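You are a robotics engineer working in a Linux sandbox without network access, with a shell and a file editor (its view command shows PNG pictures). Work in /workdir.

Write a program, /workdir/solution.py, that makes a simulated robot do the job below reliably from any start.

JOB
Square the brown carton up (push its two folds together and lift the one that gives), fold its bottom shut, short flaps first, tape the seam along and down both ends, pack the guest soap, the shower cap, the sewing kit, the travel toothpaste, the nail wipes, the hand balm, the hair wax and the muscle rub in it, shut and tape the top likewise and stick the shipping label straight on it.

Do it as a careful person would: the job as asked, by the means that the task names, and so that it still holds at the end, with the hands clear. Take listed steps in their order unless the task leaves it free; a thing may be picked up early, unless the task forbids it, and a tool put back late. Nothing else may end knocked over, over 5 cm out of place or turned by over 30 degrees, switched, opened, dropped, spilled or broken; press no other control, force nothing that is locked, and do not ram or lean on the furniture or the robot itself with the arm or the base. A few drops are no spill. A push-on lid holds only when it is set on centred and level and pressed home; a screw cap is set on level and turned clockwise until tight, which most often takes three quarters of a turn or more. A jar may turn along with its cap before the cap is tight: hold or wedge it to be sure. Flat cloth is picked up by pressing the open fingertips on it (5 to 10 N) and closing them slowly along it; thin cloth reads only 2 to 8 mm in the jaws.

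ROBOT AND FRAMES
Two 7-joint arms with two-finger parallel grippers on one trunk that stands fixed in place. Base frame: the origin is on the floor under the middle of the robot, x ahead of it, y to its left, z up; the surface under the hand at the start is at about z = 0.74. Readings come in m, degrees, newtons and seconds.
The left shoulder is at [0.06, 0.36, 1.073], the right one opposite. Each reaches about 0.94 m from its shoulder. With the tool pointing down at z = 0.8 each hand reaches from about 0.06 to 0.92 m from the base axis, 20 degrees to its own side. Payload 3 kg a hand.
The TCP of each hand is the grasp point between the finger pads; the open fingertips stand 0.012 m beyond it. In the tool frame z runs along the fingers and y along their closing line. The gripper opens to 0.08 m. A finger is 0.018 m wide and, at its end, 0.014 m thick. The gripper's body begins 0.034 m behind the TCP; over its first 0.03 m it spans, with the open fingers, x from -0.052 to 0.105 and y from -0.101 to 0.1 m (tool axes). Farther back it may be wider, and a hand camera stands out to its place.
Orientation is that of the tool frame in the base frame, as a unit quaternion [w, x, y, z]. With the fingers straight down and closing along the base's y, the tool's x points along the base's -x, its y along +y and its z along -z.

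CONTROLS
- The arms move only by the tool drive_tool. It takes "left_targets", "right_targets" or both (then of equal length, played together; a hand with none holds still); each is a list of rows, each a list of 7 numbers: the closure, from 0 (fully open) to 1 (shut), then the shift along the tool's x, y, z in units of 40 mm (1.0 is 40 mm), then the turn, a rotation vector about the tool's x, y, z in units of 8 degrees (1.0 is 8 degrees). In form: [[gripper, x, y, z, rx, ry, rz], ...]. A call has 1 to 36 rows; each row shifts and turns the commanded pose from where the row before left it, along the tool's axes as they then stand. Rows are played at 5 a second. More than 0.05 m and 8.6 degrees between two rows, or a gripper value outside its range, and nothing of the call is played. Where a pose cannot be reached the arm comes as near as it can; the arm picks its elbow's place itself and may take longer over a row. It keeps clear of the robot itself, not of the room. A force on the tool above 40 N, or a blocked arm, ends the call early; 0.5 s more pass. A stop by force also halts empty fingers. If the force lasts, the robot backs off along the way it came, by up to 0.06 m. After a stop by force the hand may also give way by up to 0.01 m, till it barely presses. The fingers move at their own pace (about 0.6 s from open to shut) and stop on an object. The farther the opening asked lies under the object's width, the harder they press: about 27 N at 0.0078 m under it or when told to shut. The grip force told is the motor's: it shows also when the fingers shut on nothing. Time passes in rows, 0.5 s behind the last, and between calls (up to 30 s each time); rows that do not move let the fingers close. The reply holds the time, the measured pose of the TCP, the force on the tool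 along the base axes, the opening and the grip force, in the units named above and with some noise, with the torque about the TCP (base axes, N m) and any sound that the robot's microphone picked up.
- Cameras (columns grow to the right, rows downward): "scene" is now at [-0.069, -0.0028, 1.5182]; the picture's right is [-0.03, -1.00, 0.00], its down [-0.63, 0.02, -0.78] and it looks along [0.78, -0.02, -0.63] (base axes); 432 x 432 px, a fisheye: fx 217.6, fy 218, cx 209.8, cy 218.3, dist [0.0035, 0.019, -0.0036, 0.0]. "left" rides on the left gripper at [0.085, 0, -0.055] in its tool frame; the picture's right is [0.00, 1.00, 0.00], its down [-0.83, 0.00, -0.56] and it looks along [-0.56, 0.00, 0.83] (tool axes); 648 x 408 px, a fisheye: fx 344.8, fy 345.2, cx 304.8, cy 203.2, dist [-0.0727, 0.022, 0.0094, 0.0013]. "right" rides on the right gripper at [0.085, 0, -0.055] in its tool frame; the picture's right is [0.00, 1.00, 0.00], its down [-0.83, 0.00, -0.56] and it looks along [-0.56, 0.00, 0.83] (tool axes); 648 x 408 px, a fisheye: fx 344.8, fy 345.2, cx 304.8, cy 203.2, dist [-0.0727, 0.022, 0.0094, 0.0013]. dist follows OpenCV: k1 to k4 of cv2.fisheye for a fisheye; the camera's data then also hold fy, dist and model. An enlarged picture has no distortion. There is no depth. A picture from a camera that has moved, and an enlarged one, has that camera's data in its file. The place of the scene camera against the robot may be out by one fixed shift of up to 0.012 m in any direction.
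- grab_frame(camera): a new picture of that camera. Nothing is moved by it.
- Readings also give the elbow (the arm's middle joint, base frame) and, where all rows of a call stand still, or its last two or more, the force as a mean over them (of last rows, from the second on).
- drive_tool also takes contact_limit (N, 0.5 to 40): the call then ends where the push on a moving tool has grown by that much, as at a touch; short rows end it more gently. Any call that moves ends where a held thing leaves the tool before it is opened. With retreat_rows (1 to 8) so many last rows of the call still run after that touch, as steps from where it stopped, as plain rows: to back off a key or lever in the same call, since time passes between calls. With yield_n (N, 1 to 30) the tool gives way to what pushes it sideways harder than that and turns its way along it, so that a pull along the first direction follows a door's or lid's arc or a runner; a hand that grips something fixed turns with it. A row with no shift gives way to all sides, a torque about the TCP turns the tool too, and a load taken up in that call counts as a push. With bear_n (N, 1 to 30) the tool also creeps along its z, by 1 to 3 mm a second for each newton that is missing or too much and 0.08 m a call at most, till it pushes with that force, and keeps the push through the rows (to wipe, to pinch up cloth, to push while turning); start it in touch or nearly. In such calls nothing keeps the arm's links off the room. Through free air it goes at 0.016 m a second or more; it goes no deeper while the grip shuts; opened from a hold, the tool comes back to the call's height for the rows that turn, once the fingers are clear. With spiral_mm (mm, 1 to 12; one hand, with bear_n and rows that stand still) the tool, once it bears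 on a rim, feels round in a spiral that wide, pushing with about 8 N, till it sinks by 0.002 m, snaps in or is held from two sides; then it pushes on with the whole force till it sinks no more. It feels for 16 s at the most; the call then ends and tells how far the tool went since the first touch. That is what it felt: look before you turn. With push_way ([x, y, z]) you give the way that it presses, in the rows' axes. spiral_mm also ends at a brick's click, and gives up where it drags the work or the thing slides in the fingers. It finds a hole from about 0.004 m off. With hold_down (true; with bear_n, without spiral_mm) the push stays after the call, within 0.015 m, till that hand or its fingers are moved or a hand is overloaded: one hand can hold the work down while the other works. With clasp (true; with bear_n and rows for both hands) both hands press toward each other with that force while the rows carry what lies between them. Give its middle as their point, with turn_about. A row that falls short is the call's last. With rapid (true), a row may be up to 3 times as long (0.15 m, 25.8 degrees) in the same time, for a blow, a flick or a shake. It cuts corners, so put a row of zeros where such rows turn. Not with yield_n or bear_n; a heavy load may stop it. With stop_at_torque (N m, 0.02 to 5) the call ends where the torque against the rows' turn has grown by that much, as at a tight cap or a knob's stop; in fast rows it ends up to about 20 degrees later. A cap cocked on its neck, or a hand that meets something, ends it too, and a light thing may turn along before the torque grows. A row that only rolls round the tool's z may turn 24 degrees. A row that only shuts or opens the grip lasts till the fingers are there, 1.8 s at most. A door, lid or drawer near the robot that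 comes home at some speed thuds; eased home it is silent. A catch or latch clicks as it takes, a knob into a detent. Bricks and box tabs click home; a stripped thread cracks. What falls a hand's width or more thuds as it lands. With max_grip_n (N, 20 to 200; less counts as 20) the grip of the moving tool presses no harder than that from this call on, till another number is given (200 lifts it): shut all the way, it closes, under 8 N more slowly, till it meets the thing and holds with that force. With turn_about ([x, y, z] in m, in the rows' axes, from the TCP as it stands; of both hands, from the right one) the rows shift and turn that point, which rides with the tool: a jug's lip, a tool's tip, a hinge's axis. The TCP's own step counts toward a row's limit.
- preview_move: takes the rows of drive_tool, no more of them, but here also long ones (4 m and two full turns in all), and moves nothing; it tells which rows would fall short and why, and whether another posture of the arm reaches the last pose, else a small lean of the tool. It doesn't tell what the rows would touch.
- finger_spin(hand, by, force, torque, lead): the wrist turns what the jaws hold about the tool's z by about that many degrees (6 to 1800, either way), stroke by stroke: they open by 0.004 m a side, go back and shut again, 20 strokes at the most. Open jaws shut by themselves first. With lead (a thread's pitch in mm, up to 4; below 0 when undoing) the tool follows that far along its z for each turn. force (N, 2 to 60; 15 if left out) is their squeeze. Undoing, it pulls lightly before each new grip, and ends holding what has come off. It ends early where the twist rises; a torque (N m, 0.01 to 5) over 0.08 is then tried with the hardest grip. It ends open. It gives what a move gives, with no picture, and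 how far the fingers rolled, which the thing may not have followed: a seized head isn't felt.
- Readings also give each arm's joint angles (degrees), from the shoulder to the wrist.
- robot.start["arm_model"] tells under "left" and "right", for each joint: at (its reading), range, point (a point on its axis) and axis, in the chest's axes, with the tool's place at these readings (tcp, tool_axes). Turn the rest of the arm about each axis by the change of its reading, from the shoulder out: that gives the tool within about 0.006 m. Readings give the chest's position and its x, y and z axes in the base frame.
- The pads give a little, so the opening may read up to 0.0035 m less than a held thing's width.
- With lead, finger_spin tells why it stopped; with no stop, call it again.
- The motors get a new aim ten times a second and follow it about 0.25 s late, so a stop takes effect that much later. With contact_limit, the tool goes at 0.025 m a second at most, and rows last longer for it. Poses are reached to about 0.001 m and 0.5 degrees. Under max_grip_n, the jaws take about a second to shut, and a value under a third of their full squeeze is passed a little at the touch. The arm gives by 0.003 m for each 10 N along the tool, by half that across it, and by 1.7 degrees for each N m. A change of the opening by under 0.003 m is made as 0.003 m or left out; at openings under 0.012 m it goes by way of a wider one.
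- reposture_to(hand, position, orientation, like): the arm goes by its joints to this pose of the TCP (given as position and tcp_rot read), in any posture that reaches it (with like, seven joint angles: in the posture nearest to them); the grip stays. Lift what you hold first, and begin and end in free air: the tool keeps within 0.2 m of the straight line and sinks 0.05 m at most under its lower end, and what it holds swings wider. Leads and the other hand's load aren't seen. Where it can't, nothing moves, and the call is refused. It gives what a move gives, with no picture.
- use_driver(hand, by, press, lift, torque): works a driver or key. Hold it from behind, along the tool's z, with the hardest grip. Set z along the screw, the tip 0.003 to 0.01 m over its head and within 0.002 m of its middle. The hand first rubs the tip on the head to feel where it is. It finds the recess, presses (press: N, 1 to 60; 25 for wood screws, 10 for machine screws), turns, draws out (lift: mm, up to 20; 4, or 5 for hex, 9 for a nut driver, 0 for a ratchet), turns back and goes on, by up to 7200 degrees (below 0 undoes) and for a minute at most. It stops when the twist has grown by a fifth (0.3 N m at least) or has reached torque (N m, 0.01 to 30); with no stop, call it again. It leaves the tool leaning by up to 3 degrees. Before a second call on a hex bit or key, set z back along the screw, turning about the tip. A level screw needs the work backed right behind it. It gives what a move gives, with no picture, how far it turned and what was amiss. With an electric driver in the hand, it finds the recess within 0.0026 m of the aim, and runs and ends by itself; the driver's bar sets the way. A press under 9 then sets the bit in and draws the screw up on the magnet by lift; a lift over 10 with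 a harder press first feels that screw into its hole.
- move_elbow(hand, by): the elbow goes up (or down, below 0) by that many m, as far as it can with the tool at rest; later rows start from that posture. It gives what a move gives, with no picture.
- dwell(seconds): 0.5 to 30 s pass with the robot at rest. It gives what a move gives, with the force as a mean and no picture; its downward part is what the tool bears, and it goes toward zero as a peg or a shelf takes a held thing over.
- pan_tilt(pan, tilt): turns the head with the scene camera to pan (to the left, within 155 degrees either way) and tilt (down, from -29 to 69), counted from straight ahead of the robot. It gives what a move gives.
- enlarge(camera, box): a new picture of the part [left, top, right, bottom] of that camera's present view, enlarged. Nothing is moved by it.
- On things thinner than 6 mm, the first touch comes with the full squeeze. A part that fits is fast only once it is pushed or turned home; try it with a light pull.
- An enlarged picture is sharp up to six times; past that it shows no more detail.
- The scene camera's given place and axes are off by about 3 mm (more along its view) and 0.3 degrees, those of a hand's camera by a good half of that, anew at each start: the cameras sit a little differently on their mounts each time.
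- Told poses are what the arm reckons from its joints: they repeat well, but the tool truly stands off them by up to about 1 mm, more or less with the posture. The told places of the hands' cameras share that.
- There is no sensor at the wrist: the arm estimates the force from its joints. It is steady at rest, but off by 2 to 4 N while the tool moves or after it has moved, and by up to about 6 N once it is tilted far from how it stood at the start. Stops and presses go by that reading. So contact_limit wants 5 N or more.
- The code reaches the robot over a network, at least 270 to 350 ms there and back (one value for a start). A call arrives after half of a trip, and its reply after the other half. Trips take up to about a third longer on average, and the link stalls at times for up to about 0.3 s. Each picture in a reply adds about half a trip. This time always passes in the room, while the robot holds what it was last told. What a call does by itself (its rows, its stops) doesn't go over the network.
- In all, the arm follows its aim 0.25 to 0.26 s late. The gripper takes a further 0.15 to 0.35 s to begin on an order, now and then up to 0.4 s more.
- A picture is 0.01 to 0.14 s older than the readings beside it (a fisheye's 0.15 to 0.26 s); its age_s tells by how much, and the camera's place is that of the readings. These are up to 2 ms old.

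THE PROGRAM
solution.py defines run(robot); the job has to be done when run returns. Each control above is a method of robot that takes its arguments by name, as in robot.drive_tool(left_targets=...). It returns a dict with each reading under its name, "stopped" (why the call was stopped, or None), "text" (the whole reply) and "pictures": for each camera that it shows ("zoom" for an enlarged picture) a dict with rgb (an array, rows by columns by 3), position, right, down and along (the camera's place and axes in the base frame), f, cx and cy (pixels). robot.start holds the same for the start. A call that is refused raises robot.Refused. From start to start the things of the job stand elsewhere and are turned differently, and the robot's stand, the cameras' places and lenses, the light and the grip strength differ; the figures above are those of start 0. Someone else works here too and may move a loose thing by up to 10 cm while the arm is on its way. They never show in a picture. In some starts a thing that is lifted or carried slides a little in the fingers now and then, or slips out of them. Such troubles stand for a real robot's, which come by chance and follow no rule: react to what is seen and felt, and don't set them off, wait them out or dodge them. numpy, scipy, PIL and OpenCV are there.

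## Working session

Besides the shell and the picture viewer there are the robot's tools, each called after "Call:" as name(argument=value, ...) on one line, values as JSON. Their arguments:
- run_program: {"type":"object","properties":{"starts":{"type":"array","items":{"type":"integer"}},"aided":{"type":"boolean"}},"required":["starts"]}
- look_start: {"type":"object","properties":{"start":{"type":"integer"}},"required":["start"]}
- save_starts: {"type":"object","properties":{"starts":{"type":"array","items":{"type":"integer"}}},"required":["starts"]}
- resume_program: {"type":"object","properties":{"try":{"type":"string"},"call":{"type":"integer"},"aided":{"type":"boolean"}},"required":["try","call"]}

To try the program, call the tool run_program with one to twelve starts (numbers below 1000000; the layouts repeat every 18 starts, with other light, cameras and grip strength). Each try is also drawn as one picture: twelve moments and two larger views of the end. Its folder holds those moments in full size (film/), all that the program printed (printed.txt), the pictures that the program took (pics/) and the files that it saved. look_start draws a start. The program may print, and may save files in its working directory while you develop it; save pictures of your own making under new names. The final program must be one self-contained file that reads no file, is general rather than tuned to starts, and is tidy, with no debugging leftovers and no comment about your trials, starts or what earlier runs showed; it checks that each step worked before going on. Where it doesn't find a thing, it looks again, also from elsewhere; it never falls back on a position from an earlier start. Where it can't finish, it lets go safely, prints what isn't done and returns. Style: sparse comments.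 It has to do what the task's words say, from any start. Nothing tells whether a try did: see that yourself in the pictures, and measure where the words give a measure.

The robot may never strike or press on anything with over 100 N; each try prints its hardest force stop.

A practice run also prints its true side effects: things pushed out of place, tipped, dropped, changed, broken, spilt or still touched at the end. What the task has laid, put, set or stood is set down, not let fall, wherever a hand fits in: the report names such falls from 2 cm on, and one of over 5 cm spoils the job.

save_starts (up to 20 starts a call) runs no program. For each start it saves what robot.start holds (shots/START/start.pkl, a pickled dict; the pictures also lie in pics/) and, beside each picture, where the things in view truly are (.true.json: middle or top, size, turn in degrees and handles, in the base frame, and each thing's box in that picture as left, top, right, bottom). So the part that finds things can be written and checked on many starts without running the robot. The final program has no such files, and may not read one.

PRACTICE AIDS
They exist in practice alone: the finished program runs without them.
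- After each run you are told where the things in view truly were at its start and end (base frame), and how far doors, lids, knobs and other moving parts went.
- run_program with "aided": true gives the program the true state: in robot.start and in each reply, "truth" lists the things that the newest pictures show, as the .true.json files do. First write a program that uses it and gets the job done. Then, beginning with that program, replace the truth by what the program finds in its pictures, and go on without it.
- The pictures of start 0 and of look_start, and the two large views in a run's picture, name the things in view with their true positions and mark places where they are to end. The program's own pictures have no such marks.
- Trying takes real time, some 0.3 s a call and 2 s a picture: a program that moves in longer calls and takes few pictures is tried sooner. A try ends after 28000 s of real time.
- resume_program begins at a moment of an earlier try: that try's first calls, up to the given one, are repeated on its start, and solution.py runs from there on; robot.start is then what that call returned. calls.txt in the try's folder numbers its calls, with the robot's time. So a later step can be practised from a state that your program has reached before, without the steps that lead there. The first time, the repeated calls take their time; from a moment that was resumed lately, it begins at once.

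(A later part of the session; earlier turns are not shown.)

```bash
cd /workdir; cat src/d_find.py src/e_arms.py
```

```text
# ---------------------------------------------------------------- finding things

def find_table(views):
    bare = cv2.erode(np.uint8((Plan.of(views, lambda v: v.thing) < -.5).any(0)), disc(5))
    _, labels, stats, _ = cv2.connectedComponentsWithStats(bare)
    if len(stats) < 2:
        raise Trouble('the table is not in view')
    large = np.flatnonzero(stats[1:, cv2.CC_STAT_AREA] > .15 * stats[1:, cv2.CC_STAT_AREA].max()) + 1
    table = np.zeros(Plan.SIZE, np.uint8)
    fill(table, cv2.boxPoints(cv2.minAreaRect(cv2.findNonZero(np.uint8(np.isin(labels, large))))))
    return cv2.dilate(table, disc(5)) > 0


def over(view, region):
    """The pixels whose rays meet the table's plane within a region of the plan."""
    x, y = np.meshgrid(np.arange(view.WIDTH) - view.WIDTH / 2, np.arange(view.HEIGHT) - view.HEIGHT / 2)
    rays = np.dstack([x, y, np.full(x.shape, view.FOCAL)]) @ view.axes
    reach = (TABLE - view.position[2]) / np.minimum(rays[..., 2:], -1e-3)
    return Plan.at(region, view.position + rays * reach) > 0


def card_evidence(views, table, others):
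    def layer(view):
        card = view.coloured(CARD_HUE, .3)
        return np.where(card, over(view, table) & ~view.mask(others), np.minimum(view.thing, -.2))
    return Evidence(views, layer)


def find_gun(views, table, expected=None):
    def red(view):
        return view.coloured(GUN_HUE, .6)
    x, y, _ = Plan.peak(Plan.of(views, red, .053).sum(0) * table, .07)
    starts = [(*apply(flat(x, y, yaw), (-.034, -.009, 0))[:2], yaw) for yaw in range(-180, 180, 10)]
    if expected is not None:
        starts.append((*expected[:2, 3], yaw_of(expected)))
    evidence = Evidence(views, lambda v: 2. * red(v) - 1)
    pose = flat(*evidence.fit(lambda *p: placed(flat(*p), GUN_RED), starts, (.004, .004, 3)))
    return pose if evidence.agreement(placed(pose, GUN_RED)) > .5 else None


def narrow(region, width):
    """The parts of a region of the plan that are nowhere as wide as that."""
    wide = cv2.morphologyEx(np.uint8(region), cv2.MORPH_OPEN, disc(round(width / Plan.CELL)))
    return region & (Plan.grown(wide, .005) == 0)


def find_label(views, table, expected=None):
    white = cv2.morphologyEx(Plan.of(views, View.white, LABEL_HEIGHT).max(0), cv2.MORPH_CLOSE, disc(9)) > .5
    dark = Plan.of(views, lambda v: (v.light < -.45) & (v.strength < .3), LABEL_HEIGHT).max(0)
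    inner = Plan.depth(narrow(white, .095) & table) > .025
    x, y, _ = Plan.peak(inner * cv2.GaussianBlur(dark, (0, 0), 15), .06)
    if expected is not None:
        x, y = expected[:2, 3]
    pose, fit = Evidence(views, lambda v: 2. * v.white() - 1).locate(LABEL, x, y, range(-75, 90, 15))
    return flat(*pose[:2, 3], wrap(yaw_of(pose), 180)) if fit > .35 else None


def find_stuck_label(views, place):
    """How far the label is turned from the place where it should stick, if it is there."""
    def shape(x, y, yaw):
        return placed(place @ flat(x, y, yaw, -LABEL_HEIGHT), LABEL)
    evidence = Evidence(views, lambda v: 2. * v.white() - 1)
    best = evidence.fit(shape, [(0, 0, 0)], (.008, .008, 6))
    return best[2] if evidence.agreement(shape(*best)) > .2 else None


def find_tube(views, table, others):
    """The pose of the carton that lies on its side, and the angle between its walls."""
    evidence = card_evidence(views, table, others)
    x, y, _ = Plan.peak(Plan.of(views, lambda v: v.coloured(CARD_HUE, .3)).sum(0) * table, .25)
    starts = [(x, y + WIDE / 2 * cos(angle), yaw, angle) for yaw in range(-30, 31, 10) for angle in (1, 30, 55, 80)]

    def shape(x, y, yaw, angle):
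        return placed(flat(x, y, yaw), tube_shape(max(angle, 0)))
    *pose, angle = best = evidence.fit(shape, starts, (.02, .02, 6, 8), 6)
    return (flat(*pose), max(angle, 0)) if evidence.explains(shape(*best)) else None


def find_carton(views, table, others, height, expected, flaps):
    """The pose of the middle of the upright carton, and the angles of its upper flaps."""
    evidence = card_evidence(views, table, others)
    x, y, _ = Plan.peak(Plan.of(views, lambda v: v.coloured(CARD_HUE, .3), height).prod(0) * table, .2)
    starts = [(*expected[:2, 3], yaw_of(expected))] + [(x, y, yaw_of(expected) + yaw) for yaw in range(-90, 90, 15)]

    def shape(x, y, yaw, *flaps):
        return placed(flat(x, y, yaw, TABLE + height), carton_shape(height, np.clip(flaps, -100, 90)))
    pose = evidence.fit(lambda *p: shape(*p, *flaps), starts, (.008, .008, 4), 3)
    best = evidence.fit(shape, [(*pose, *flaps)], (.004, .004, 2, 16, 16, 16, 16), 4)
    if not evidence.explains(shape(*best)):
        return None
    return flat(*best[:3], TABLE + height), np.clip(best[3:], -100, 90)


def find_clutter(views, table, known):
    """Heights for whatever else hides the table: the wider, the taller it is taken to be."""
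    bare = (Plan.of(views, lambda v: v.thing) < -.5).any(0) | (Plan.grown(Plan.heights(known), .015) > 0)
    return 3 * np.maximum(Plan.depth(~bare) - .008, 0) * table


def good_evidence(views, table, others):
    return Evidence(views, lambda v: np.where(over(v, table) & ~v.mask(others), v.thing, np.minimum(v.thing, 0)))


def find_goods(views, table, others, names):
    """Each good by its colour among the small things on the table, then its place by its outline."""
    free = {view: ~view.mask(others, 4) for view in views}
    solid = Plan.of(views, lambda v: v.thing * free[v], .018)
    small = narrow((solid.min(0) > -.3) & (solid.max(0) > .3) & (Plan.depth(table) > .012), .08)
    small = cv2.morphologyEx(np.uint8(small), cv2.MORPH_OPEN, disc(7))
    looks = Plan.of(views, free.get, .018).sum(0) + .5
    tinted = {name: Plan.of(views, lambda v: v.coloured(*colour, 8) & free[v], size[2] - .006).sum(0) / looks
              for name, (size, *colour) in GOODS.items() if name in names}
    found = {}
    for name in sorted(tinted, key=lambda name: -Plan.peak(tinted[name] * small, .05)[2]):
        x, y, amount = Plan.peak(tinted[name] * small, .05)
        if amount > .015:
            size = GOODS[name][0]
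            x, y, _ = Plan.peak(small * Plan.around(x, y, .04), .05)
            found[name] = Good(name, size, size[0] == size[1], flat(x, y, 0))
            found[name].amount = amount
            small *= ~Plan.around(x, y, size[0] / 2 + .006)
    goods = [found[name] for name in GOODS if name in found]
    rough = {good: [apply(good.pose, drum(0, 0, .012, (0, .02)))] for good in goods}
    for _ in range(2):
        for good in goods:
            evidence = good_evidence(views, table, others + [p for g in goods if g is not good for p in rough[g]])
            good.pose, good.fit = evidence.locate(good.shape(np.eye(4)), *good.pose[:2, 3], range(0, 180, 15))
            rough[good] = good.shape()
    return goods


# ---------------------------------------------------------------- moving

def heading_of(T):
    return np.degrees(np.arctan2(-T[..., 1, 0] - T[..., 0, 1], T[..., 1, 1] - T[..., 0, 0]))


def from_shoulder(hand, point):
    return point - (.06, .36 * SIDE[hand], 1.073)


def twist(hand, T):
    """How far the wrist is rolled from the middle of its range."""
    out = from_shoulder(hand, T[..., :3, 3])
    return wrap(heading_of(T) - np.degrees(np.arctan2(out[..., 1], out[..., 0])) + 45 * SIDE[hand])


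def reachable(hand, T, limit=.708):
    wrist = from_shoulder(hand, T[..., :3, 3] - .2104 * T[..., :3, 2])
    along = (wrist * T[..., :3, 2]).sum(-1)
    across = np.sqrt((wrist ** 2).sum(-1) - along ** 2)
    cramped = (across < .31) & (np.hypot(along, across) < .62)
    return (np.hypot(along, across - .088) < limit) & (abs(twist(hand, T)) < 155) & ~cramped


def sweep(hand, A, B):
    """Poses from A to B, with the wrist rolling the way round that it can."""
    by = wrap(heading_of(B) - heading_of(A))
    if max(A[2, 2], B[2, 2]) < -.6:
        by += 360 * round((twist(hand, B) - twist(hand, A) - by) / 360)
    return [blend(A, B @ turn('z', by), share) @ turn('z', -by * share) for share in np.linspace(0, 1, 5)]


class Arms:
    def __init__(self, robot):
        self.robot, self.now, self.said = robot, robot.start, ''
        self.aim = {hand: self.pose(hand) for hand in SIDE}
        self.opening = {hand: self.width(hand) for hand in SIDE}

    def pose(self, hand):
        T = shift(self.now[hand + '_position'])
        T[:3, :3] = Rotation.from_quat(np.roll(self.now[hand + '_tcp_rot'], -1)).as_matrix()
        return T

    def width(self, hand):
        return self.now[hand + '_width']

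    def squeeze(self):
        """The force with which the hands press what lies between them."""
        return (self.now['left_force'][1] - self.now['right_force'][1]) / 2

    def view(self, hand):
        return View(self.robot.grab_frame(camera=hand)['pictures'][hand], self.pose(hand), self.width(hand))

    def sync(self, *hands, share=1.):
        """Takes the measured poses for the commanded ones, or in part, to follow their slow drift."""
        for hand in hands:
            self.aim[hand] = blend(self.aim[hand], self.pose(hand), share)

    def row(self, hand, T):
        step, self.aim[hand] = inverse(self.aim[hand]) @ T, T
        return [float(v) for v in (np.clip(1 - self.opening[hand] / .08, 0, 1), *step[:3, 3] / .04, *np.degrees(rotvec(step)) / 8)]

    def go(self, left=None, right=None, speed=.22, spin=40., rest=0, **options):
        """Drives the hands, in step, through a pose or a list of poses each."""
        paths = {hand: [self.aim[hand], *np.reshape(path, (-1, 4, 4))]
                 for hand, path in zip(SIDE, (left, right)) if path is not None}
        legs = max(map(len, paths.values())) - 1
        paths = {hand: path + path[-1:] * (legs + 2 - len(path)) for hand, path in paths.items()}
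        rows = [5 * max(max(np.divide(apart(*path[i:i + 2]), (speed, spin))) for path in paths.values()) for i in range(legs)]
        marks = np.cumsum([0] + [n + 1e-9 if n < 2 else np.ceil(n) for n in rows])
        steps = np.interp(np.linspace(0, marks[-1], int(np.ceil(marks[-1])) + 1)[1:], marks, range(legs + 1))
        steps = [*steps] + [legs] * rest
        for first in range(0, len(steps), 36):
            targets = {hand + '_targets': [self.row(hand, blend(*path[int(s):int(s) + 2], s % 1)) for s in steps[first:first + 36]]
                       for hand, path in paths.items()}
            self.now = self.robot.drive_tool(**targets, **options)
            self.said += self.now['text']
            if self.now['stopped']:
                self.sync(*paths)
                raise Trouble(self.now['stopped'])
            if 'out of reach' in self.now['text']:
                self.sync(*paths)
        if any((np.array(apart(self.aim[hand], path[-1])) > (.006, 4)).any() for hand, path in paths.items()):
            raise Trouble('a pose is out of reach')

    def travel(self, height, speed=.22, **goals):
        """Up to a height, across and down to the goals, all of it in free air."""
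        def lifted(T):
            return raised(T, max(0, height - T[2, 3]))
        self.go(**{hand: sweep(hand, lifted(self.aim[hand]), lifted(goal)) + [goal] for hand, goal in goals.items()},
                speed=speed, rest=1)
        self.sync(*goals, share=.3)

    def move_by(self, speed=.15, **shifts):
        self.go(**{hand: shift(by) @ self.aim[hand] for hand, by in shifts.items()}, speed=speed)

    def jaws(self, hand, opening):
        self.opening[hand] = opening
        self.go(**{hand: self.aim[hand]}, rest=3)
        return self.width(hand)

    def wound(self, hand):
        return abs(self.now[hand + '_joint angles'][2])

    def unwind(self, hand):
        """Turns the upper arm back to its middle while the tool keeps its pose, if there is a way."""
        q, T = self.now[hand + '_joint angles'], self.aim[hand]
        try:
            self.now = self.robot.reposture_to(
                hand=hand, position=T[:3, 3].tolist(), like=[q[0] + q[2], -15, 0, q[3], 0, q[5], q[6]],
                orientation=np.roll(Rotation.from_matrix(T[:3, :3]).as_quat(), 1).tolist())
        except self.robot.Refused:
            return
        if self.now['stopped']:
            self.sync(hand)
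```

```bash
cd /workdir; cat src/f_plan.py src/g_poses.py src/z_run.py
```

```text
# ---------------------------------------------------------------- choosing grips and places

@dataclass
class Grip:
    hand: str
    pose: np.ndarray  # of the tool, in the good's frame
    width: float
    opening: float
    cost: float


class Obstacles:
    def __init__(self, heights):
        self.heights = heights
        self.tight, self.roomy = Plan.grown(heights, .003), Plan.grown(heights, .01)

    def cost(self, hand, poses, opening, limit=.708):
        """For each pose of the tool: 0 where the hand has room, 1 where it has little, else infinite."""
        cost = np.full(len(poses), np.inf)
        fine = reachable(hand, poses, limit) & reachable(hand, raised(poses, .18), limit)
        points = hand_points(opening) @ poses[fine, :3, :3].transpose(0, 2, 1) + poses[fine, None, :3, 3]
        tight, roomy = ((points[..., 2] - TABLE - Plan.at(grid, points)).min(1) > .002 for grid in (self.tight, self.roomy))
        cost[fine] = np.where(roomy, 0, np.where(tight, 1, np.inf))
        return cost


def grips(good, obstacles, packing, limit=.708):
    """The ways to take a good where it stands, the best first. For packing it is taken across, and nearly from above."""
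    length, width, height = good.size
    steepest = (15 if good.round else 25) if packing else 45
    ways = [(heading, width, 0) for heading in range(0, 360, 15 if good.round else 180)]
    if not good.round and not packing and length < .072:
        ways += [(90, length, 1), (270, length, 1)]
    level = min(max(height + .002, .026) if packing else height - .002, .032)
    found = []
    for hand in SIDE:
        for heading, across, penalty in ways:
            most = .004 if good.round else (length + width - across) / 2 - .012
            offsets = [BERTHS[good.name][2]] if packing else np.linspace(-most, most, 5)
            tries = [(lean, offset) for lean in range(-steepest, steepest + 1, 5) for offset in offsets]
            poses = np.array([turn('z', heading) @ tool((-offset, 0, level), 0, lean) for lean, offset in tries])
            for slack in (.024, .012):
                opening = min(across + slack, .08)
                costs = obstacles.cost(hand, good.pose @ poses, opening, limit) + abs(twist(hand, good.pose @ poses)) / 300
                costs += [abs(lean) / 30 + abs(offset) * 40 - 60 * (opening - across) + penalty for lean, offset in tries]
                best = costs.argmin()
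                if costs[best] < np.inf:
                    far_side = SIDE[hand] * good.pose[1, 3] < -.02
                    found.append(Grip(hand, poses[best], across, opening, costs[best] + far_side))
    return sorted(found, key=lambda grip: grip.cost)


def free_place(good, grip, now, later, allowed):
    """The best place within `allowed` to which this grip can bring the good now, and from which it can be packed later."""
    length, width, height = good.size
    cells = Plan.POINTS[::5, ::5][allowed[::5, ::5]]
    places = np.repeat([turn('z', yaw) for yaw in range(0, 360, 30)], len(cells), 0)
    places[:, :3, 3] = np.tile(cells, (12, 1))
    foot = drum(0, 0, width / 2, [0]) if good.round else block(np.linspace(-.5, .5, 7) * length, (-width / 2, width / 2), [0])
    foot = foot @ places[:, :3, :3].transpose(0, 2, 1) + places[:, None, :3, 3]
    gap = Plan.at(Plan.depth(now.heights < .002), foot).min(1)
    fine = Plan.at(allowed, foot).all(1) & (gap > .012)
    places, gap = places[fine], gap[fine]
    cost = now.cost(grip.hand, places @ grip.pose, grip.opening) + np.interp(gap, (.012, .036, .1), (2, 0, .6))
    cost += np.min([later.cost(grip.hand, places @ tool((0, 0, height - .002), heading), width + .024)
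                    for heading in range(0, 360, 90 if good.round else 180)], 0)
    cost += abs(twist(grip.hand, places @ grip.pose) - twist(grip.hand, good.pose @ grip.pose)) / 400
    cost += np.linalg.norm(places[:, :2, 3] - good.pose[:2, 3], axis=1)
    return (cost.min(), places[cost.argmin()]) if len(cost) else (np.inf, None)


def pull(good, obstacles):
    """A hand, its shut fingertips' pose on the good's top, and the poses through which they draw it within reach."""
    hand = 'left' if good.pose[1, 3] > 0 else 'right'
    out = from_shoulder(hand, good.pose[:3, 3])
    outward = np.degrees(np.arctan2(out[1], out[0]))
    middle = good.pose[:3, 3] + (0, 0, good.size[2])
    presses = np.array([fingertip(middle - short * np.array([*way(outward), 0]), outward + 180 + aside, -lean, 1)
                        for short in (0, .004, .008) for lean in (30, 35, 40, 45) for aside in (0, -15, 15)])
    fine = obstacles.cost(hand, presses, 0, .712) < np.inf
    if not fine.any():
        return None
    press = inverse(good.pose) @ presses[fine.argmax()]
    for distance in (.04, .06, .08, .1):
        for aside in (0, -30, 30, -60, 60):
            for spin in [0] if good.round else (0, -20, 20, -40, 40):
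                end = shift(*-distance * way(outward + aside), 0) @ good.pose @ turn('z', spin)
                path = np.array([blend(good.pose, end, share) for share in np.linspace(0, 1, 6)])
                clear = not any(Plan.at(obstacles.heights, good.shape(pose)[0]).any() for pose in path[1:])
                if clear and (obstacles.cost(hand, path @ press, 0, .712) < np.inf).all():
                    if grips(Good(good.name, good.size, good.round, end), obstacles, False, .698):
                        return hand, press, path


# ---------------------------------------------------------------- where the hands go, in the carton's frames

def way(degrees):
    return np.array([cos(degrees), sin(degrees)])


def at_folds(left, right, left_lean, right_lean):
    """A fingertip of each hand at (y, z) on the lying carton, the cameras facing each other."""
    return {'left': fingertip((0, *left), 90, -left_lean, -1), 'right': fingertip((0, *right), -90, right_lean, -1)}


def squeezing(angle, squeeze):
    """The left fold held down and the right one lifted, both pushed together."""
    left = LONG / 2 + .002 - squeeze + CARD * sin(angle) * (angle > 30), np.interp(angle, (15, 35), (.0036, .0061))
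    right = -LONG / 2 - WIDE * cos(angle) + squeeze, WIDE * sin(angle) - .004
    return at_folds(left, right, 10, np.interp(angle, (10, 40), (8, 0)))


def bending(angle, wall=None, gap=0.):
    """The tube bent to an angle; it rolls up on its right lower edge, so that its right wall stands at `wall`."""
    wall = np.interp(angle, (0, 35, 50, 60, 90, 120, 150), (0, 35, 48, 52, 65, 82, 100)) if wall is None else wall
    foot = np.array([-LONG / 2 + np.interp(angle, (35, 90, 150), (0, -.02, 0)), CARD])
    up, out, lean = way(180 - wall), CARD * way(90 - wall) + (gap, 0), .4 * max(0, angle - 70)
    left = foot + LONG * way(angle - wall) + .01 * up + out
    right = foot + WIDE * up - out - .007 * way(180 - max(wall, 90 - lean))
    return at_folds(left, right, max(10, wall - 28), -lean)


def clasping(frame, half):
    return both(lambda side: frame @ fingertip((0, side * half, 0), 90 * side, -80, -1))


def on_flap(angle, along, off, out=WIDE / 2, crease=LONG_CREASE):
    """The point (outward, up) that lies `along` a flap from its crease and `off` its outer face."""
    return (out + CARD / 2, crease) + along * way(90 + angle) + (off + CARD / 2) * way(angle)


def on_short_flap(angle, along, off):
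    return on_flap(angle, along, off, LONG / 2, SHORT_CREASE)


def tucking_across(side, angle, gap=0.):
    """The back of a wide open finger on a short flap, while the seam runs from left to right."""
    out, z = on_short_flap(angle, .035, gap)
    return turn('z', -90) @ fingertip((0, side * (out + .053), z))


def tucking(side, angle, gap=0.):
    """A finger of the open left hand on the near short flap, the shut right hand on the far one."""
    thick, aside = (.013, .0465) if side > 0 else (.026, 0)
    out, z = on_short_flap(angle, .05, gap + thick / 2 * abs(cos(angle)) + .003 * sin(angle))
    return fingertip((-side * (out + aside), 0, z), 90 * side, -20)


def on_long_flap(side, angle, along, lean, gap=0., face=1, x=0.):
    """Fingertips on the outer (1) or inner (-1) face of a long flap."""
    out, z = on_flap(angle, along, face * (CARD / 2 + gap + HALF_FINGER * abs(cos(angle + lean))) - CARD / 2)
    return fingertip((x, side * out, z), -90 * side, lean)


def folding(side, angle, gap=0.):
    return on_long_flap(side, angle, .05, np.interp(angle, (0, 90), (45, 30)), gap)


def splaying(side, angle, gap=0.):
    return on_long_flap(side, angle, .045, 15, gap, -1)


def shoving(side, angle, gap=0., x=0.):
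    """Fingers that slant by 45 degrees: their backs lift a splayed long flap by its edge, then their tips fold it."""
    if angle >= -45:
        return on_long_flap(side, angle, np.interp(angle, (-45, 20), (.06, .048)), 45, gap, x=x)
    out, z = on_flap(angle, FLAP, 0) - .015 * way(45) - (HALF_FINGER + gap) * way(135)
    return fingertip((x, side * out, z), -90 * side, 45)


def palming(gap):
    """The left hand's body across both short flaps, its shut fingers between them."""
    return tool((0, .042, SHORT_CREASE + CARD / 2 + gap), -90, -5) @ shift(0, 0, .034)


def straddling(gap, angle=90):
    """The left hand's fingers on either side of the seam at its near end, the outer one on the left flap."""
    out, z = on_flap(angle, .048, gap)
    return fingertip((-.097, out - .029, z), 0, 20, -1)


def steadying(gap):
    return fingertip((0, .06, TOP + gap), -90, 40, -1)


# Leant and skewed, so that the handle's tail lies against the hand's camera and the gun cannot twist in the jaws.
GUN_GRIP = tool((-.044, -.0175, .027), 0, 25) @ turn('z', -16)
ROLLER = inverse(GUN_GRIP) @ shift(.1415, -.0505, .025)
ROLLER_RADIUS, TAIL = .012, .056
LABEL_PLACE = shift(0, -.036, TOP)


def rolling(x, z, tilt):
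    """The gun's roller across the seam at (x, z), the gun nose down and tilted toward the robot."""
    return shift(x, 0, z) @ turn('y', 90 - tilt) @ turn('x', 90)


def pinching(back):
    """Fingers above and below the label's overhang, in the feeder's frame."""
    return tool((-.031, 0, LABEL_HEIGHT + .001), 0, 56, 90) @ shift(0, 0, -.0195 - back)


def laying(slope, x, z):
    return LABEL_PLACE @ tool((x, 0, z), 0, 90 - slope, 90)


def pinning(x, y, gap):
    return LABEL_PLACE @ fingertip((x, y, gap), -90, 45, -1)


def run(robot):
    job = Job(robot)
    steps = [
        ('finding the things', job.survey, 2),
        ('making room', job.make_room, 6),
        ('squaring the carton up', job.square_up, 3),
        ('standing it on end', job.stand_up, 3),
        ('folding the short bottom flaps', job.fold_short_bottom, 3),
        ('turning it seam forward', job.straighten, 3),
        ('folding the long bottom flaps', job.fold_long_bottom, 3),
        ('taping the bottom', job.shut_bottom, 4),
        ('turning it over', job.turn_over, 3),
        ('spreading the top flaps', job.splay, 3),
        ('packing the goods', job.pack, 8),
        ('folding the short top flaps', job.fold_short_top, 3),
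        ('shutting and taping the top', job.shut_top, 4),
        ('sticking the label on', job.stick_label, 3),
    ]
    for done, (_, step, tries) in enumerate(steps):
        try:
            job.attempt(step, tries)
        except Trouble as trouble:
            print(f'Stopped because {trouble}. Not done:', ', '.join(name for name, *_ in steps[done:]))
            return
```

```bash
cd /workdir; sed -n 1,330p src/h_job.py
```

```text
# ---------------------------------------------------------------- the job

def within(frame, poses):
    return {hand: frame @ np.array(path) for hand, path in poses.items()}


def through(poses):
    return {hand: [pair[hand] for pair in poses] for hand in SIDE}


def require(condition, trouble):
    if not condition:
        raise Trouble(trouble)


class Job:
    def __init__(self, robot):
        self.arms = Arms(robot)
        self.table = self.clutter = self.spot = self.gun = self.label = None
        self.tube, self.angle = None, 0
        self.carton, self.height, self.flaps = None, TALL, np.zeros(4)
        self.goods, self.unpacked = [], list(GOODS)
        self.held = self.inbound = None

    def let_go(self):
        """Sets down what a hand still holds, where it came from, and lifts both hands clear."""
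        arms = self.arms
        arms.sync(*SIDE)
        if self.held:
            (hand, home), self.held = self.held, None
            if arms.width(hand) > .015:
                arms.travel(self.carry_height(), **{hand: raised(home, .02)})
                arms.go(**{hand: raised(home, .001)}, speed=.03)
        for hand in SIDE:
            if arms.opening[hand] < arms.width(hand) - .002:
                arms.jaws(hand, min(arms.width(hand) + .015, .08))
        away = {hand: (0, .03 * side * (arms.aim[hand][2, 2] > -.5), .01) for hand, side in SIDE.items()}
        arms.move_by(**away)
        arms.move_by(**{hand: (0, 0, max(0, 1 - arms.aim[hand][2, 3])) for hand in SIDE})

    def look_again(self):
        if self.spot is None:
            return
        self.look_around()
        if self.carton is None:
            self.look_at_tube()
        else:
            self.look_at_carton(self.carton, self.flaps)

    def attempt(self, step, tries):
        for left in reversed(range(tries)):
            try:
                return step()
            except Trouble:
                self.let_go()
                if not left:
                    raise
            self.look_again()

    # ------------------------------------------------------------ looking

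    def fixtures(self):
        return [part for pose, shape in ((self.gun, GUN), (self.label, FEEDER)) if pose is not None for part in placed(pose, shape)]

    def loose(self, but=None):
        return [part for good in self.goods if good is not but for part in good.shape()]

    def card(self):
        if self.carton is None:
            return placed(self.tube, tube_shape(self.angle if self.angle > 6 else 0))
        return placed(self.carton, carton_shape(self.height, self.flaps))

    def overviews(self):
        """Pictures of the whole table, each time from elsewhere."""
        for x, aside in ((.66, 0), (.6, -.08), (.64, .07)):
            views = []
            self.arms.opening.update(left=.08, right=.08)
            for y in ((.33, -.18), (.08, -.48)):
                self.arms.travel(1.05, **{hand: tool((x, y[i] + aside, 1.11), 0, -12) for i, hand in enumerate(SIDE)})
                views += [self.arms.view(hand) for hand in SIDE]
            yield views

    def survey(self):
        for views in self.overviews():
            self.table = find_table(views)
            self.gun, self.label = find_gun(views, self.table), find_label(views, self.table)
            tube = find_tube(views, self.table, self.fixtures())
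            if tube and self.gun is not None and self.label is not None:
                self.tube, self.angle = tube
                if self.see_goods(views):
                    break
        else:
            raise Trouble('not all things of the job were found')
        self.clutter = find_clutter(views, self.table, self.fixtures() + self.card() + self.loose())
        x = max(.645, Plan.POINTS[self.table][:, 0].min() + .1)
        self.spot = flat(x, max(0, self.gun[1, 3] + .34), -400 * (x - .645))

    def goods_in(self, views, names):
        handle = apply(self.gun, block((-.17, 0), (-.045, .01), (0, .055)))
        return find_goods(views, self.table, self.fixtures() + self.card() + [handle], names)

    def see_goods(self, views):
        self.goods = self.goods_in(views, self.unpacked)
        return len(self.goods) == len(self.unpacked)

    def look_around(self):
        """Finds the gun and the goods anew; one that has vanished over the open carton has fallen into it."""
        for views in self.overviews():
            gun = find_gun(views, self.table, self.gun)
            self.gun = self.gun if gun is None else gun
            if self.see_goods(views):
                return
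        self.unpacked = [name for name in self.unpacked if name != self.inbound]
        require(self.see_goods(views), 'one of the goods is lost')

    def close_views(self):
        """Pictures of the carton's place from the front corners, each time from elsewhere."""
        x, y = self.spot[:2, 3]
        height = 1.12 if self.height > TOP else 1.05
        for back, aside in ((.13, .22), (.17, .16), (.08, .27)):
            self.arms.opening.update(left=0, right=0)
            self.arms.travel(height - .06, **both(lambda side: tool((x - back, y + side * aside, height))))
            for hand in SIDE:
                if self.arms.wound(hand) > 15:
                    self.arms.unwind(hand)
            yield [self.arms.view(hand) for hand in SIDE]

    def look_at_tube(self):
        for views in self.close_views():
            if found := find_tube(views, self.table, self.fixtures() + self.loose()):
                self.tube, self.angle = found
                return
        raise Trouble('the carton does not lie where it should')

    def look_at_carton(self, expected, flaps):
        for views in self.close_views():
            if found := find_carton(views, self.table, self.fixtures() + self.loose(), self.height, expected, flaps):
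                self.carton, self.flaps = found
                return views
        raise Trouble('the carton does not stand as it should')

    # ------------------------------------------------------------ goods

    def obstacles(self, parts):
        return Obstacles(np.maximum(Plan.heights(self.fixtures() + parts), self.clutter))

    def carry_height(self):
        return .88 if self.carton is None else .96

    def flat_spot(self):
        return flat(self.spot[0, 3], self.spot[1, 3] + .036, 0)

    def lane(self):
        """The part of the table that the carton, the hands and the gun need."""
        room = [block((-.3, x), (-.3, y), [1]) for x, y in ((.105, .245), (.135, .155), (.275, .05))]
        parts = placed(flat(*self.spot[:2, 3], 0), room) + [apply(self.gun, block((-.2, .05), (-.14, .11), [1]))]
        if self.carton is None:
            parts += [np.vstack(placed(self.tube, tube_shape(0)) + placed(self.flat_spot(), tube_shape(0)))]
        return Plan.grown(Plan.heights(parts), .008) > 0

    def open_carton(self):
        return placed(raised(self.spot, TOP), carton_shape(TOP, (0, 0, -78, -78)))

    def approach(self, good, hand, pose, opening):
        """Brings the hand over the good, has a close look, and goes down to `pose` in the good's frame."""
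        arms = self.arms
        other, = set(SIDE) - {hand}
        parked = tool((.5, .45 * SIDE[other], 1.05))
        if apart(arms.aim[other], parked)[0] > .02:
            arms.travel(self.carry_height(), **{other: parked})
        if arms.wound(hand) > 45:
            arms.travel(self.carry_height(), **{hand: tool((.5, .25 * SIDE[hand], 1.08))})
            arms.unwind(hand)
        arms.opening[hand] = max(opening, .04)
        arms.travel(self.carry_height(), **{hand: raised(good.pose @ pose, .06)})
        evidence = good_evidence([arms.view(hand)], self.table, self.fixtures() + self.card() + self.loose(good))
        seen, fit = evidence.locate(good.shape(np.eye(4)), *good.pose[:2, 3], [yaw_of(good.pose)], .004)
        if good.round:
            seen[:3, :3] = good.pose[:3, :3]
        distance, angle = apart(seen, good.pose)
        require(fit > .2 and distance < .012 and angle < 15, f'the {good.name} is not where it was')
        good.pose, arms.opening[hand] = seen, opening
        arms.go(**{hand: [raised(seen @ pose, z) for z in (.06, .03)]}, speed=.06)
        arms.go(**{hand: seen @ pose}, contact_limit=12)

    def take(self, good, grip):
        self.approach(good, grip.hand, grip.pose, grip.opening)
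        width = self.arms.jaws(grip.hand, 0)
        require(min(good.size) - .005 < width < grip.opening - .003, f'the {good.name} is not well gripped')
        self.held = grip.hand, good.pose @ grip.pose

    def draw_near(self, candidates):
        for good in candidates:
            if plan := pull(good, self.obstacles(self.card() + self.loose(good))):
                hand, press, path = plan
                move = inverse(good.pose) @ path
                self.approach(good, hand, raised(press, .004), 0)
                self.arms.go(**{hand: good.pose @ raised(press, -.003)}, speed=.02)
                self.arms.go(**{hand: good.pose @ move @ raised(press, -.003)}, speed=.04, spin=15)
                self.arms.move_by(**{hand: (0, 0, .06)})
                good.pose = good.pose @ move[-1]
                return True

    def release(self, good, grip, slack):
        width = self.arms.width(grip.hand)
        require(width > .015, f'the {good.name} slipped out')
        self.arms.jaws(grip.hand, min(width + slack, .08))
        self.held = None
        self.arms.move_by(**{grip.hand: (0, 0, self.carry_height() - self.arms.aim[grip.hand][2, 3])})

    def set_aside(self, candidates):
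        """Moves one of these goods to a free place."""
        later = self.obstacles(self.open_carton())
        allowed = (Plan.depth(self.table) > .025) & ~self.lane()
        for good in candidates:
            now = self.obstacles(self.card() + self.loose(good))
            plans = [(*free_place(good, grip, now, later, allowed), grip) for grip in grips(good, now, False)[:4]]
            cost, place, grip = min(plans, key=lambda plan: plan[0] + plan[2].cost, default=(np.inf, None, None))
            if cost < np.inf:
                self.take(good, grip)
                self.arms.travel(self.carry_height(), **{grip.hand: raised(place @ grip.pose, .02)})
                self.arms.go(**{grip.hand: raised(place @ grip.pose, .001)}, speed=.03)
                self.release(good, grip, grip.opening - grip.width)
                good.pose = place
                return True

    def make_room(self):
        """Clears the carton's lane of goods, and slides the flat carton to its spot."""
        later = self.obstacles(self.open_carton())
        for _ in range(3 * len(GOODS)):
            lane = self.lane()
            awkward = [good for good in self.goods if Plan.at(lane, good.shape()[0]).any() or not grips(good, later, True)]
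            awkward.sort(key=lambda good: good.pose[0, 3])
            if self.set_aside(awkward):
                continue
            distance, angle = apart(self.tube, self.flat_spot())
            if self.angle < 12 and (distance > .012 or angle > 4):
                self.slide_flat()
            elif not self.draw_near(awkward):
                require(not any(Plan.at(lane, good.shape()[0]).any() for good in self.goods), 'goods stay in the way')
                return
        raise Trouble('the goods stay in the way')

    def put_in(self, good, grip):
        x, y, behind = BERTHS[good.name]
        heading = 180 if x < 0 else 0
        berth = self.carton @ shift(x, y, LONG_CREASE + CARD - .034) @ turn('z', heading) @ tool((-behind, 0, 0))
        self.take(good, grip)
        self.inbound = good.name
        self.arms.travel(self.carry_height(), **{grip.hand: raised(berth, self.carry_height() - berth[2, 3])})
        self.arms.go(**{grip.hand: raised(berth, .075)}, speed=.12)
        try:
            self.arms.go(**{grip.hand: berth}, contact_limit=12)
        except Trouble:
            require(self.arms.pose(grip.hand)[2, 3] < berth[2, 3] + .02, f'the {good.name} does not go in')
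        self.release(good, grip, .012)
        self.goods.remove(good)
        self.unpacked.remove(good.name)

    def pack(self):
        for _ in range(2 * len(GOODS)):
            for good in self.goods:
                if ways := grips(good, self.obstacles(self.card() + self.loose(good)), True):
                    self.put_in(good, ways[0])
                    break
            else:
                if self.goods:
                    require(self.set_aside(self.goods) or self.draw_near(self.goods), 'the goods cannot be reached')
                    continue
                self.look_at_carton(self.carton, self.flaps)
                self.goods = self.goods_in(next(self.overviews()), GOODS)
                self.unpacked = [good.name for good in self.goods]
                if not self.goods:
                    return
        raise Trouble('the goods cannot be taken')

    # ------------------------------------------------------------ the carton

    def slide_flat(self):
        def pressing(pose, z):
            return within(pose, {'left': fingertip((-.02, .05, z), 0, 15, 1), 'right': fingertip((0, -.2, z), -90)})
        goal = self.flat_spot()
        self.arms.opening.update(left=.04, right=.04)
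        self.arms.travel(.9, **pressing(self.tube, .025))
        self.arms.go(**pressing(self.tube, .0055), speed=.03, rest=1)
        self.arms.go(**through([pressing(blend(self.tube, goal, share), .0055) for share in (.5, 1)]), speed=.08, spin=15, rest=1)
        self.arms.go(**pressing(goal, .03))
        self.look_at_tube()

    def pop_open(self):
        """Pushes the folds together and lifts the right one; lays the carton down again if it stays flat."""
        def squeeze(*steps):
            arms.go(**within(self.tube, through([squeezing(*step) for step in steps])), speed=.03, rest=1)
            return arms.squeeze()
        arms = self.arms
        arms.travel(.9, **within(raised(self.tube, .025), squeezing(2.3, -.006)))
        squeeze((2.3, -.006))
        more = np.clip((34 - squeeze((2.3, .016))) / 2000, 0, .006)
        if squeeze((2.3, .016 + more), (6, .015 + more), (10, .013 + more), (15, .01), (20, .007), (30, .004), (35, .003)) < 11:
            return True
        squeeze((20, .004), (4, .006))

    def bend_open(self):
        arms, tube, start = self.arms, self.tube, self.angle
        arms.opening.update(left=.06, right=.06)
        try:
            if start < 12:
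                if not self.pop_open():
                    return
                start = 35
            else:
                arms.travel(1, **within(raised(tube, .03), bending(start, start, .015)))
                arms.go(**within(tube, through([bending(start, start, .015), bending(start, start)])), speed=.05)
            arms.go(**within(tube, through([bending(angle) for angle in np.linspace(start, 137, 21)])), speed=.06, rest=2)
            back = [bending(130), bending(120), bending(110, 90), bending(100, 90), bending(90, 82)]
            arms.go(**within(tube, through(back)), speed=.06)
        finally:
            arms.move_by(left=(0, .03, .015), right=(0, -.03, .015))

    def square_up(self):
        for _ in range(6):
            distance, angle = apart(self.tube, self.flat_spot())
            if self.angle > 72:
                return
            if self.angle < 12 and (distance > .012 or angle > 4):
                self.slide_flat()
            else:
                self.bend_open()
```

```bash
cd /workdir; sed -n 330,640p src/h_job.py
```

```text
                self.bend_open()
                self.look_at_tube()
        raise Trouble('the carton does not open')

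    def tip_over(self, start, hold, half, end, lift):
        """Clasps the carton, whose middle is at `start`, and tips it forward by a quarter turn to stand at `end`."""
        def at(share, z, squeeze=.007):
            middle = blend(start, end, share)
            return clasping(raised(middle, z - middle[2, 3]) @ turn('y', 90 * share) @ hold, half - squeeze)
        arms = self.arms
        arms.opening.update(left=.04, right=.04)
        arms.go(**at(0, start[2, 3] + .05, -.045))
        arms.go(**at(0, start[2, 3], -.012), speed=.1)
        arms.go(**at(0, start[2, 3]), speed=.03, rest=2)
        require(arms.squeeze() > 5, 'the carton is not between the hands')
        path = (0, start[2, 3] + .03), (.17, lift), (.5, lift + .005), (.8, lift), (1, end[2, 3] + .015)
        arms.go(**through([at(*step) for step in path]), speed=.08, spin=22, rest=1)
        arms.go(**at(1, end[2, 3] + .001), speed=.02, rest=2)
        arms.go(**at(1, end[2, 3] + .001, -.02), speed=.08)

    def stand_up(self):
        middle = self.tube @ shift(0, -(WIDE / 2 + .028) * cos(self.angle), FLANK)
        end = flat(self.spot[0, 3] + .02, self.spot[1, 3], 0, TABLE + TALL)
        self.tip_over(middle, shift(0, 0, .028) @ turn('y', -30), END, end, .9)
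        self.arms.move_by(left=(0, .02, .1), right=(0, -.02, .1))
        self.look_at_carton(end @ turn('z', 90), np.zeros(4))

    def straighten(self):
        """Turns and shifts the carton to its spot by a pinch on a long flap."""
        goal = raised(self.spot, self.height)
        pinch = tool((0, FLANK - CARD / 2, TALL - .015), 180)
        for _ in range(3):
            distance, angle = apart(self.carton, goal)
            if distance < .012 and angle < 4:
                return
            self.arms.opening['left'] = .04
            self.arms.travel(goal[2, 3] + .17, left=raised(self.carton @ pinch, .04))
            self.arms.go(left=self.carton @ pinch, speed=.08)
            self.arms.jaws('left', 0)
            self.arms.go(left=[raised(blend(self.carton, goal, share), .002) @ pinch for share in np.linspace(0, 1, 7)], speed=.1, spin=30)
            self.arms.go(left=goal @ pinch, speed=.02)
            self.arms.jaws('left', .04)
            self.arms.move_by(left=(0, 0, .05))
            self.look_at_carton(goal, self.flaps)
        raise Trouble('the carton cannot be turned')

    def fold_short_bottom(self):
        def tuck(angles, gap=0.):
            return within(self.carton, both(lambda side: [tucking_across(side, angle, gap) for angle in angles]))
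        self.arms.opening.update(left=.08, right=.08)
        self.arms.travel(1.05, **within(raised(self.carton, .04), both(lambda side: tucking_across(side, 0, .025))))
        self.arms.go(**tuck([0], .015))
        self.arms.go(**tuck(np.linspace(0, 150, 13)), speed=.05, rest=2)
        self.arms.go(**tuck(np.linspace(150, 60, 7)), speed=.08)
        self.arms.move_by(left=(0, .03, .09), right=(0, -.03, .09))
        self.look_at_carton(self.carton, (85, 85, 0, 0))
        require(min(self.flaps[:2]) > 45, 'the short bottom flaps are not folded')

    def fold_long_bottom(self):
        def fold(angles, gap=0.):
            return within(self.carton, both(lambda side: [folding(side, angle, gap) for angle in angles]))
        arms = self.arms
        arms.opening.update(left=.06, right=.06)
        arms.travel(1.05, **within(raised(self.carton, .04), both(lambda side: folding(side, 0, .035))))
        arms.go(**fold([0], .012))
        arms.go(**fold(np.linspace(0, 90, 10)), speed=.05, rest=1)
        arms.go(**fold(np.linspace(80, 30, 5)), speed=.08)
        arms.move_by(left=(0, .03, .05), right=(0, -.03, .05))
        self.look_at_carton(self.carton, (90, 90, 45, 45))
        require(min(self.flaps[2:]) > 25, 'the long bottom flaps are not folded')

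    def shut_bottom(self):
        arms = self.arms
        arms.opening['left'] = .07
        arms.travel(1.02, left=self.carton @ straddling(.08))
        arms.go(left=self.carton @ straddling(.029), speed=.08, rest=1)
        for gap, opening, speed in ((.009, .058, .05), (-.009, .05, .03)):
            arms.opening['left'] = opening
            arms.go(left=self.carton @ straddling(gap), speed=speed)
        self.tape()

    def turn_over(self):
        middle = self.carton
        on_end, upright = (flat(*self.spot[:2, 3], 0, TABLE + z) for z in (END, TOP))
        self.tip_over(middle, shift(0, 0, .015) @ turn('y', -55), FLANK, on_end, .92)
        self.tip_over(on_end, shift(-.04, 0, 0) @ turn('y', -90), FLANK, upright, .92)
        self.arms.move_by(left=(0, .04, .1), right=(0, -.04, .1))
        self.height = TOP
        self.look_at_carton(upright, np.zeros(4))
        self.straighten()

    def splay(self):
        def push(angles, gap=0.):
            return within(self.carton, both(lambda side: [splaying(side, angle, gap) for angle in angles]))
        arms = self.arms
        arms.opening.update(left=.06, right=.06)
        arms.travel(.98, **within(raised(self.carton, .06), both(lambda side: splaying(side, 0, .016))))
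        arms.go(**push([0], .016), speed=.1)
        arms.go(**push(np.linspace(0, -145, 13)), speed=.06, rest=2)
        arms.go(**push(np.linspace(-145, -30, 7)), speed=.1)
        arms.move_by(left=(0, 0, .08), right=(0, 0, .08))
        self.look_at_carton(self.carton, (0, 0, -78, -78))
        require(max(self.flaps[2:]) < -60, 'the long top flaps are not spread')

    def fold_short_top(self):
        def tuck(angles, gap=0.):
            return within(self.carton, both(lambda side: [tucking(side, angle, gap) for angle in angles]))
        arms = self.arms
        arms.opening.update(left=.08, right=0)
        arms.travel(.98, **both(lambda side: shift(0, .05 * side, .07) @ self.carton @ tucking(side, 0, .012)))
        arms.go(**within(raised(self.carton, .06), both(lambda side: tucking(side, 0, .012))))
        arms.go(**tuck([0], .012), speed=.1)
        arms.go(**tuck(np.linspace(0, 112, 9)), speed=.06, rest=2)
        arms.go(**tuck(np.linspace(112, 40, 7)), speed=.1)
        arms.move_by(left=(0, 0, .07), right=(0, 0, .07))
        arms.move_by(left=(0, .12, 0), right=(0, -.12, 0))
        self.look_at_carton(self.carton, (55, 55, *self.flaps[2:]))
        require(min(self.flaps[:2]) > 35, 'the short top flaps are not folded')

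    def shut_top(self):
        def shove(side, angles, gap=0.):
            return [carton @ shoving(side, angle, gap, .06 if side < 0 else 0) for angle in angles]
        arms, carton = self.arms, self.carton
        left, right = np.where(self.flaps[2:] < -10, -78, 0)
        arms.opening.update(left=0, right=.05)
        arms.travel(.98, left=carton @ palming(.14), right=shift(0, -.03, .08) @ shove(-1, [right], .02)[0])
        arms.go(right=shove(-1, [right], .02), speed=.1)
        if right < 0:
            arms.go([carton @ palming(gap) for gap in (.05, .01, -.005)], speed=.05, rest=1)
        arms.go(right=shove(-1, np.linspace(right, 62, 13)), speed=.08, rest=1)
        arms.go(carton @ palming(.1 if right < 0 else .14), speed=.08)
        arms.opening['left'] = .05
        arms.go(shift(0, .03, .1) @ shove(1, [left], .02)[0], shove(-1, (70, 80, 88)), speed=.1)
        arms.go(shove(1, [left], .02), shove(-1, [90], -.002), speed=.1, rest=1)
        arms.go(shove(1, np.linspace(left, 80, 14)), speed=.08, rest=2)
        arms.go(shove(1, np.linspace(70, -20, 6)) + [shift(0, .02, .05) @ shove(1, [-20])[0]], speed=.1)
        arms.opening['left'] = .058
        arms.travel(0, left=raised(carton @ straddling(.012, 0), .05))
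        arms.go(carton @ straddling(.012, 0), speed=.1)
        arms.go([carton @ straddling(0, angle) for angle in np.linspace(0, 80, 7)], speed=.06)
        arms.go(carton @ straddling(-.009), speed=.03, rest=1)
        arms.move_by(right=(0, -.08, .08))
        self.tape()

    # ------------------------------------------------------------ tape

    def gun_grip(self):
        """The grip on the gun's handle, tilted no more than it takes to keep the hand off the label's feeder."""
        feeder = Obstacles(Plan.heights(placed(self.label, FEEDER)))
        handle = shift(0, -.0175, .03)
        for tilt in range(0, 13, 2):
            grip = raised(self.gun, .0003 * tilt) @ handle @ turn('x', -tilt) @ inverse(handle) @ GUN_GRIP
            if feeder.cost('right', np.array([grip, grip @ turn('z', -8)]), .055).max() < np.inf:
                break
        return grip, tilt

    def take_gun(self):
        arms = self.arms
        for _ in range(4):
            arms.opening['right'] = .055
            arms.travel(.93, right=self.gun @ shift(-.04, 0, .16) @ GUN_GRIP)
            found = find_gun([arms.view('right')], self.table, self.gun)
            require(found is not None, 'the tape gun is not where it was')
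            moved, self.gun = apart(found, self.gun)[0] > .015, found
            if moved:
                continue
            grip, _ = self.gun_grip()
            arms.travel(0, right=raised(grip @ turn('z', -8), .05))
            try:
                arms.go(right=grip @ turn('z', -8), contact_limit=12)
                arms.go(right=grip, rest=1)
                require(.018 < arms.jaws('right', 0) < .034, 'the tape gun is not well gripped')
                return arms.go(right=[raised(grip, .1), self.over_gun()], speed=.15)
            except Trouble:
                arms.jaws('right', .055)
        raise Trouble('the tape gun cannot be taken')

    def over_gun(self):
        return shift(.7, self.gun[1, 3], max(.94, self.carton[2, 3] + .12)) @ GUN_GRIP

    def put_gun_back(self):
        arms = self.arms
        grip, tilt = self.gun_grip()
        home = raised(grip, .002 + .06 * sin(tilt))
        out = (arms.aim['right'] @ ROLLER - self.carton)[:3, 3]
        if abs(out[1]) < .15:
            arms.move_by(right=.04 * out / np.linalg.norm(out) + (0, 0, .015))
            arms.go(right=[shift(0, -.14, .06) @ arms.aim['right'], self.over_gun()])
        arms.travel(.88, right=raised(home, .03))
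        arms.go(right=home, speed=.03, rest=1)
        arms.jaws('right', .055)
        arms.go(right=[home @ turn('z', -8), raised(home, .15) @ turn('z', -8)], speed=.15, spin=20)

    def tape(self):
        """The left hand already holds both long flaps down."""
        self.take_gun()
        try:
            self.roll_tape()
        finally:
            if self.arms.width('right') > .015:
                self.put_gun_back()
        self.arms.move_by(left=(0, .02, .06))
        self.look_at_carton(self.carton, np.full(4, 90))
        require(min(self.flaps) > 70, 'the tape does not hold the flaps')

    def roll_tape(self):
        """Up the far end, along the seam and down the near end, where the blade cuts it."""
        arms, r, low, on_top = self.arms, ROLLER_RADIUS, TOP - TAIL, TOP + ROLLER_RADIUS - .005
        roller = ROLLER.copy()

        def holding(*point):
            return self.carton @ rolling(*point) @ inverse(roller)

        def roll(*points, **options):
            arms.go(right=[holding(*point) for point in points], **{'speed': .03, **options})

        def bear(point, normal, preload):
            """Corrects the roller's place in the hand until the carton holds it back by the preload."""
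            normal = self.carton[:3, :3] @ normal
            for _ in range(7):
                roll(point, speed=.02, rest=1)
                missing = preload - normal @ ((arms.pose('right') - arms.aim['right']) @ roller)[:3, 3]
                if abs(missing) < .001:
                    return
                roller[:3, 3] += normal @ arms.aim['right'][:3, :3] * np.clip(1.3 * missing, -.006, .006)
            require(abs(missing) < .003, 'the tape gun does not meet the carton')

        above = holding(END + .025, TOP + .05, 0)
        arms.go(right=[shift(0, -.15, 0) @ above, above], rest=1)
        arms.sync('right', share=.5)
        for preload in (.006, .0075, .009):
            roll((END + .025, low, 0), speed=.1)
            bear((END + r - .011, low, 0), (1, 0, 0), preload)
            arms.said = ''
            roll((END + r - .011, TOP - .015, 0))
            if 'heard: rip' in arms.said:
                break
            roll((END + .025, TOP - .015, 0))
        else:
            raise Trouble('the tape does not stick to the far end')
        roll((END + r - .011, TOP + r, 0), (END - .005, TOP + r + .003, 0), (END - .01, TOP + r + .003, 0))
        bear((END - .018, on_top, 0), (0, 0, 1), .0042)
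        roll((END - .04, on_top, 0))
        arms.go([self.carton @ straddling(.014), self.carton @ steadying(.01)])
        arms.go(self.carton @ steadying(-.004), speed=.03)
        roll((0, on_top, 5), (.015 - END, on_top, 10), speed=.04)
        roll(*[(.015 * (1 - share) - END, on_top, 10 + 50 * share) for share in np.linspace(0, 1, 6)], speed=.08, spin=20)
        roll(*[(-END - (r - .003) * sin(angle), TOP + (r - .005) * cos(angle), 60) for angle in (0, 30, 60, 90)])
        bear((.005 - END - r, TOP - .008, 60), (-1, 0, 0), .0035)
        roll((.005 - END - r, low, 60), rest=1)
        roll((-.005 - END - r, low, 60), (-.005 - END - r, low + .025, 55), (-.002 - END - r, low + .025, 45), spin=15)
        arms.said = ''
        for deeper in np.arange(0, .011, .002):
            roll((deeper - END - r, low + .025, 40), spin=15, rest=2)
            if 'snap' in arms.said:
                break

    # ------------------------------------------------------------ the label

    def take_label(self):
        """The hand tilts and rolls by way of poses that keep the wrist within its range."""
        arms = self.arms
        arms.opening['right'] = .05
        arms.travel(.98, left=tool((.55, .35, 1)), right=self.label @ tool((-.05, 0, LABEL_HEIGHT + .14), 0, 14))
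        found = find_label([arms.view('right')], self.table, self.label)
        require(found is not None, 'the label is not where it was')
        self.label = found
        lifted = found @ shift(-.03, 0, .12) @ pinching(0)
        point, heading = lifted[:3, 3], yaw_of(found) + 25
        tilting = [tool((.6, -.4, 1.02), -70), tool((.65, point[1], 1), heading, 30, 90), tool(point, heading, 56, 90), lifted]
        arms.travel(0, right=tilting[0])
        arms.go(right=tilting[1:] + [raised(found @ pinching(.05), .07)])
        arms.go(right=found @ pinching(.04), speed=.1, rest=1)
        arms.go(right=found @ pinching(0), speed=.04)
        arms.jaws('right', 0)
        arms.go(right=[found @ shift(-.01, 0, .02) @ pinching(0), lifted], speed=.05)
        arms.go(right=tilting[2::-1], speed=.15)

    def stick_label(self):
        def lay(*steps, **options):
            arms.go(right=[carton @ laying(*step) for step in steps], **options)

        arms, carton, upright = self.arms, self.carton, tool((.6, -.3, 1.02), 150)
        self.take_label()
        arms.travel(0, right=upright)
        lay((35, -.011, .14), rest=1)
        arms.opening['left'] = .052
        arms.travel(0, left=shift(0, .1, 0) @ carton @ pinning(.0725, .025, .05))
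        lay((35, -.011, .085), (35, -.014, .072), (42, -.026, .056), (50, -.035, .038), (58, -.038, .022), speed=.04, spin=15)
        arms.go(carton @ pinning(.0725, .025, .012), speed=.1)
        arms.go(carton @ pinning(.0725, .025, -.005), speed=.03, rest=1)
        arms.jaws('right', .012)
        lay((58, -.044, .021), (58, -.056, .021), (58, -.064, .022), (58, -.08, .025), speed=.02)
        arms.go(right=[carton @ laying(58, -.1, .08), shift(0, -.2, .06) @ carton @ laying(58, -.1, .08), upright])
        arms.move_by(left=(0, 0, .015))
        arms.opening['left'] = .042
        for x in (.021, .007, -.007, -.021):
            arms.go(carton @ pinning(x, .005, .008), speed=.05, rest=1)
            arms.go(carton @ pinning(x, .005, -.0045), speed=.03, rest=1)
            arms.go(carton @ pinning(x, .005, .008), speed=.05)
        arms.move_by(left=(0, .1, .1))
        views = self.look_at_carton(carton, self.flaps)
        askew = find_stuck_label(views, self.carton @ LABEL_PLACE)
        require(askew is not None, 'the label is not on the carton')
        if abs(askew) > 10:
            print(f'The label sticks {abs(askew):.0f} degrees askew.')
```

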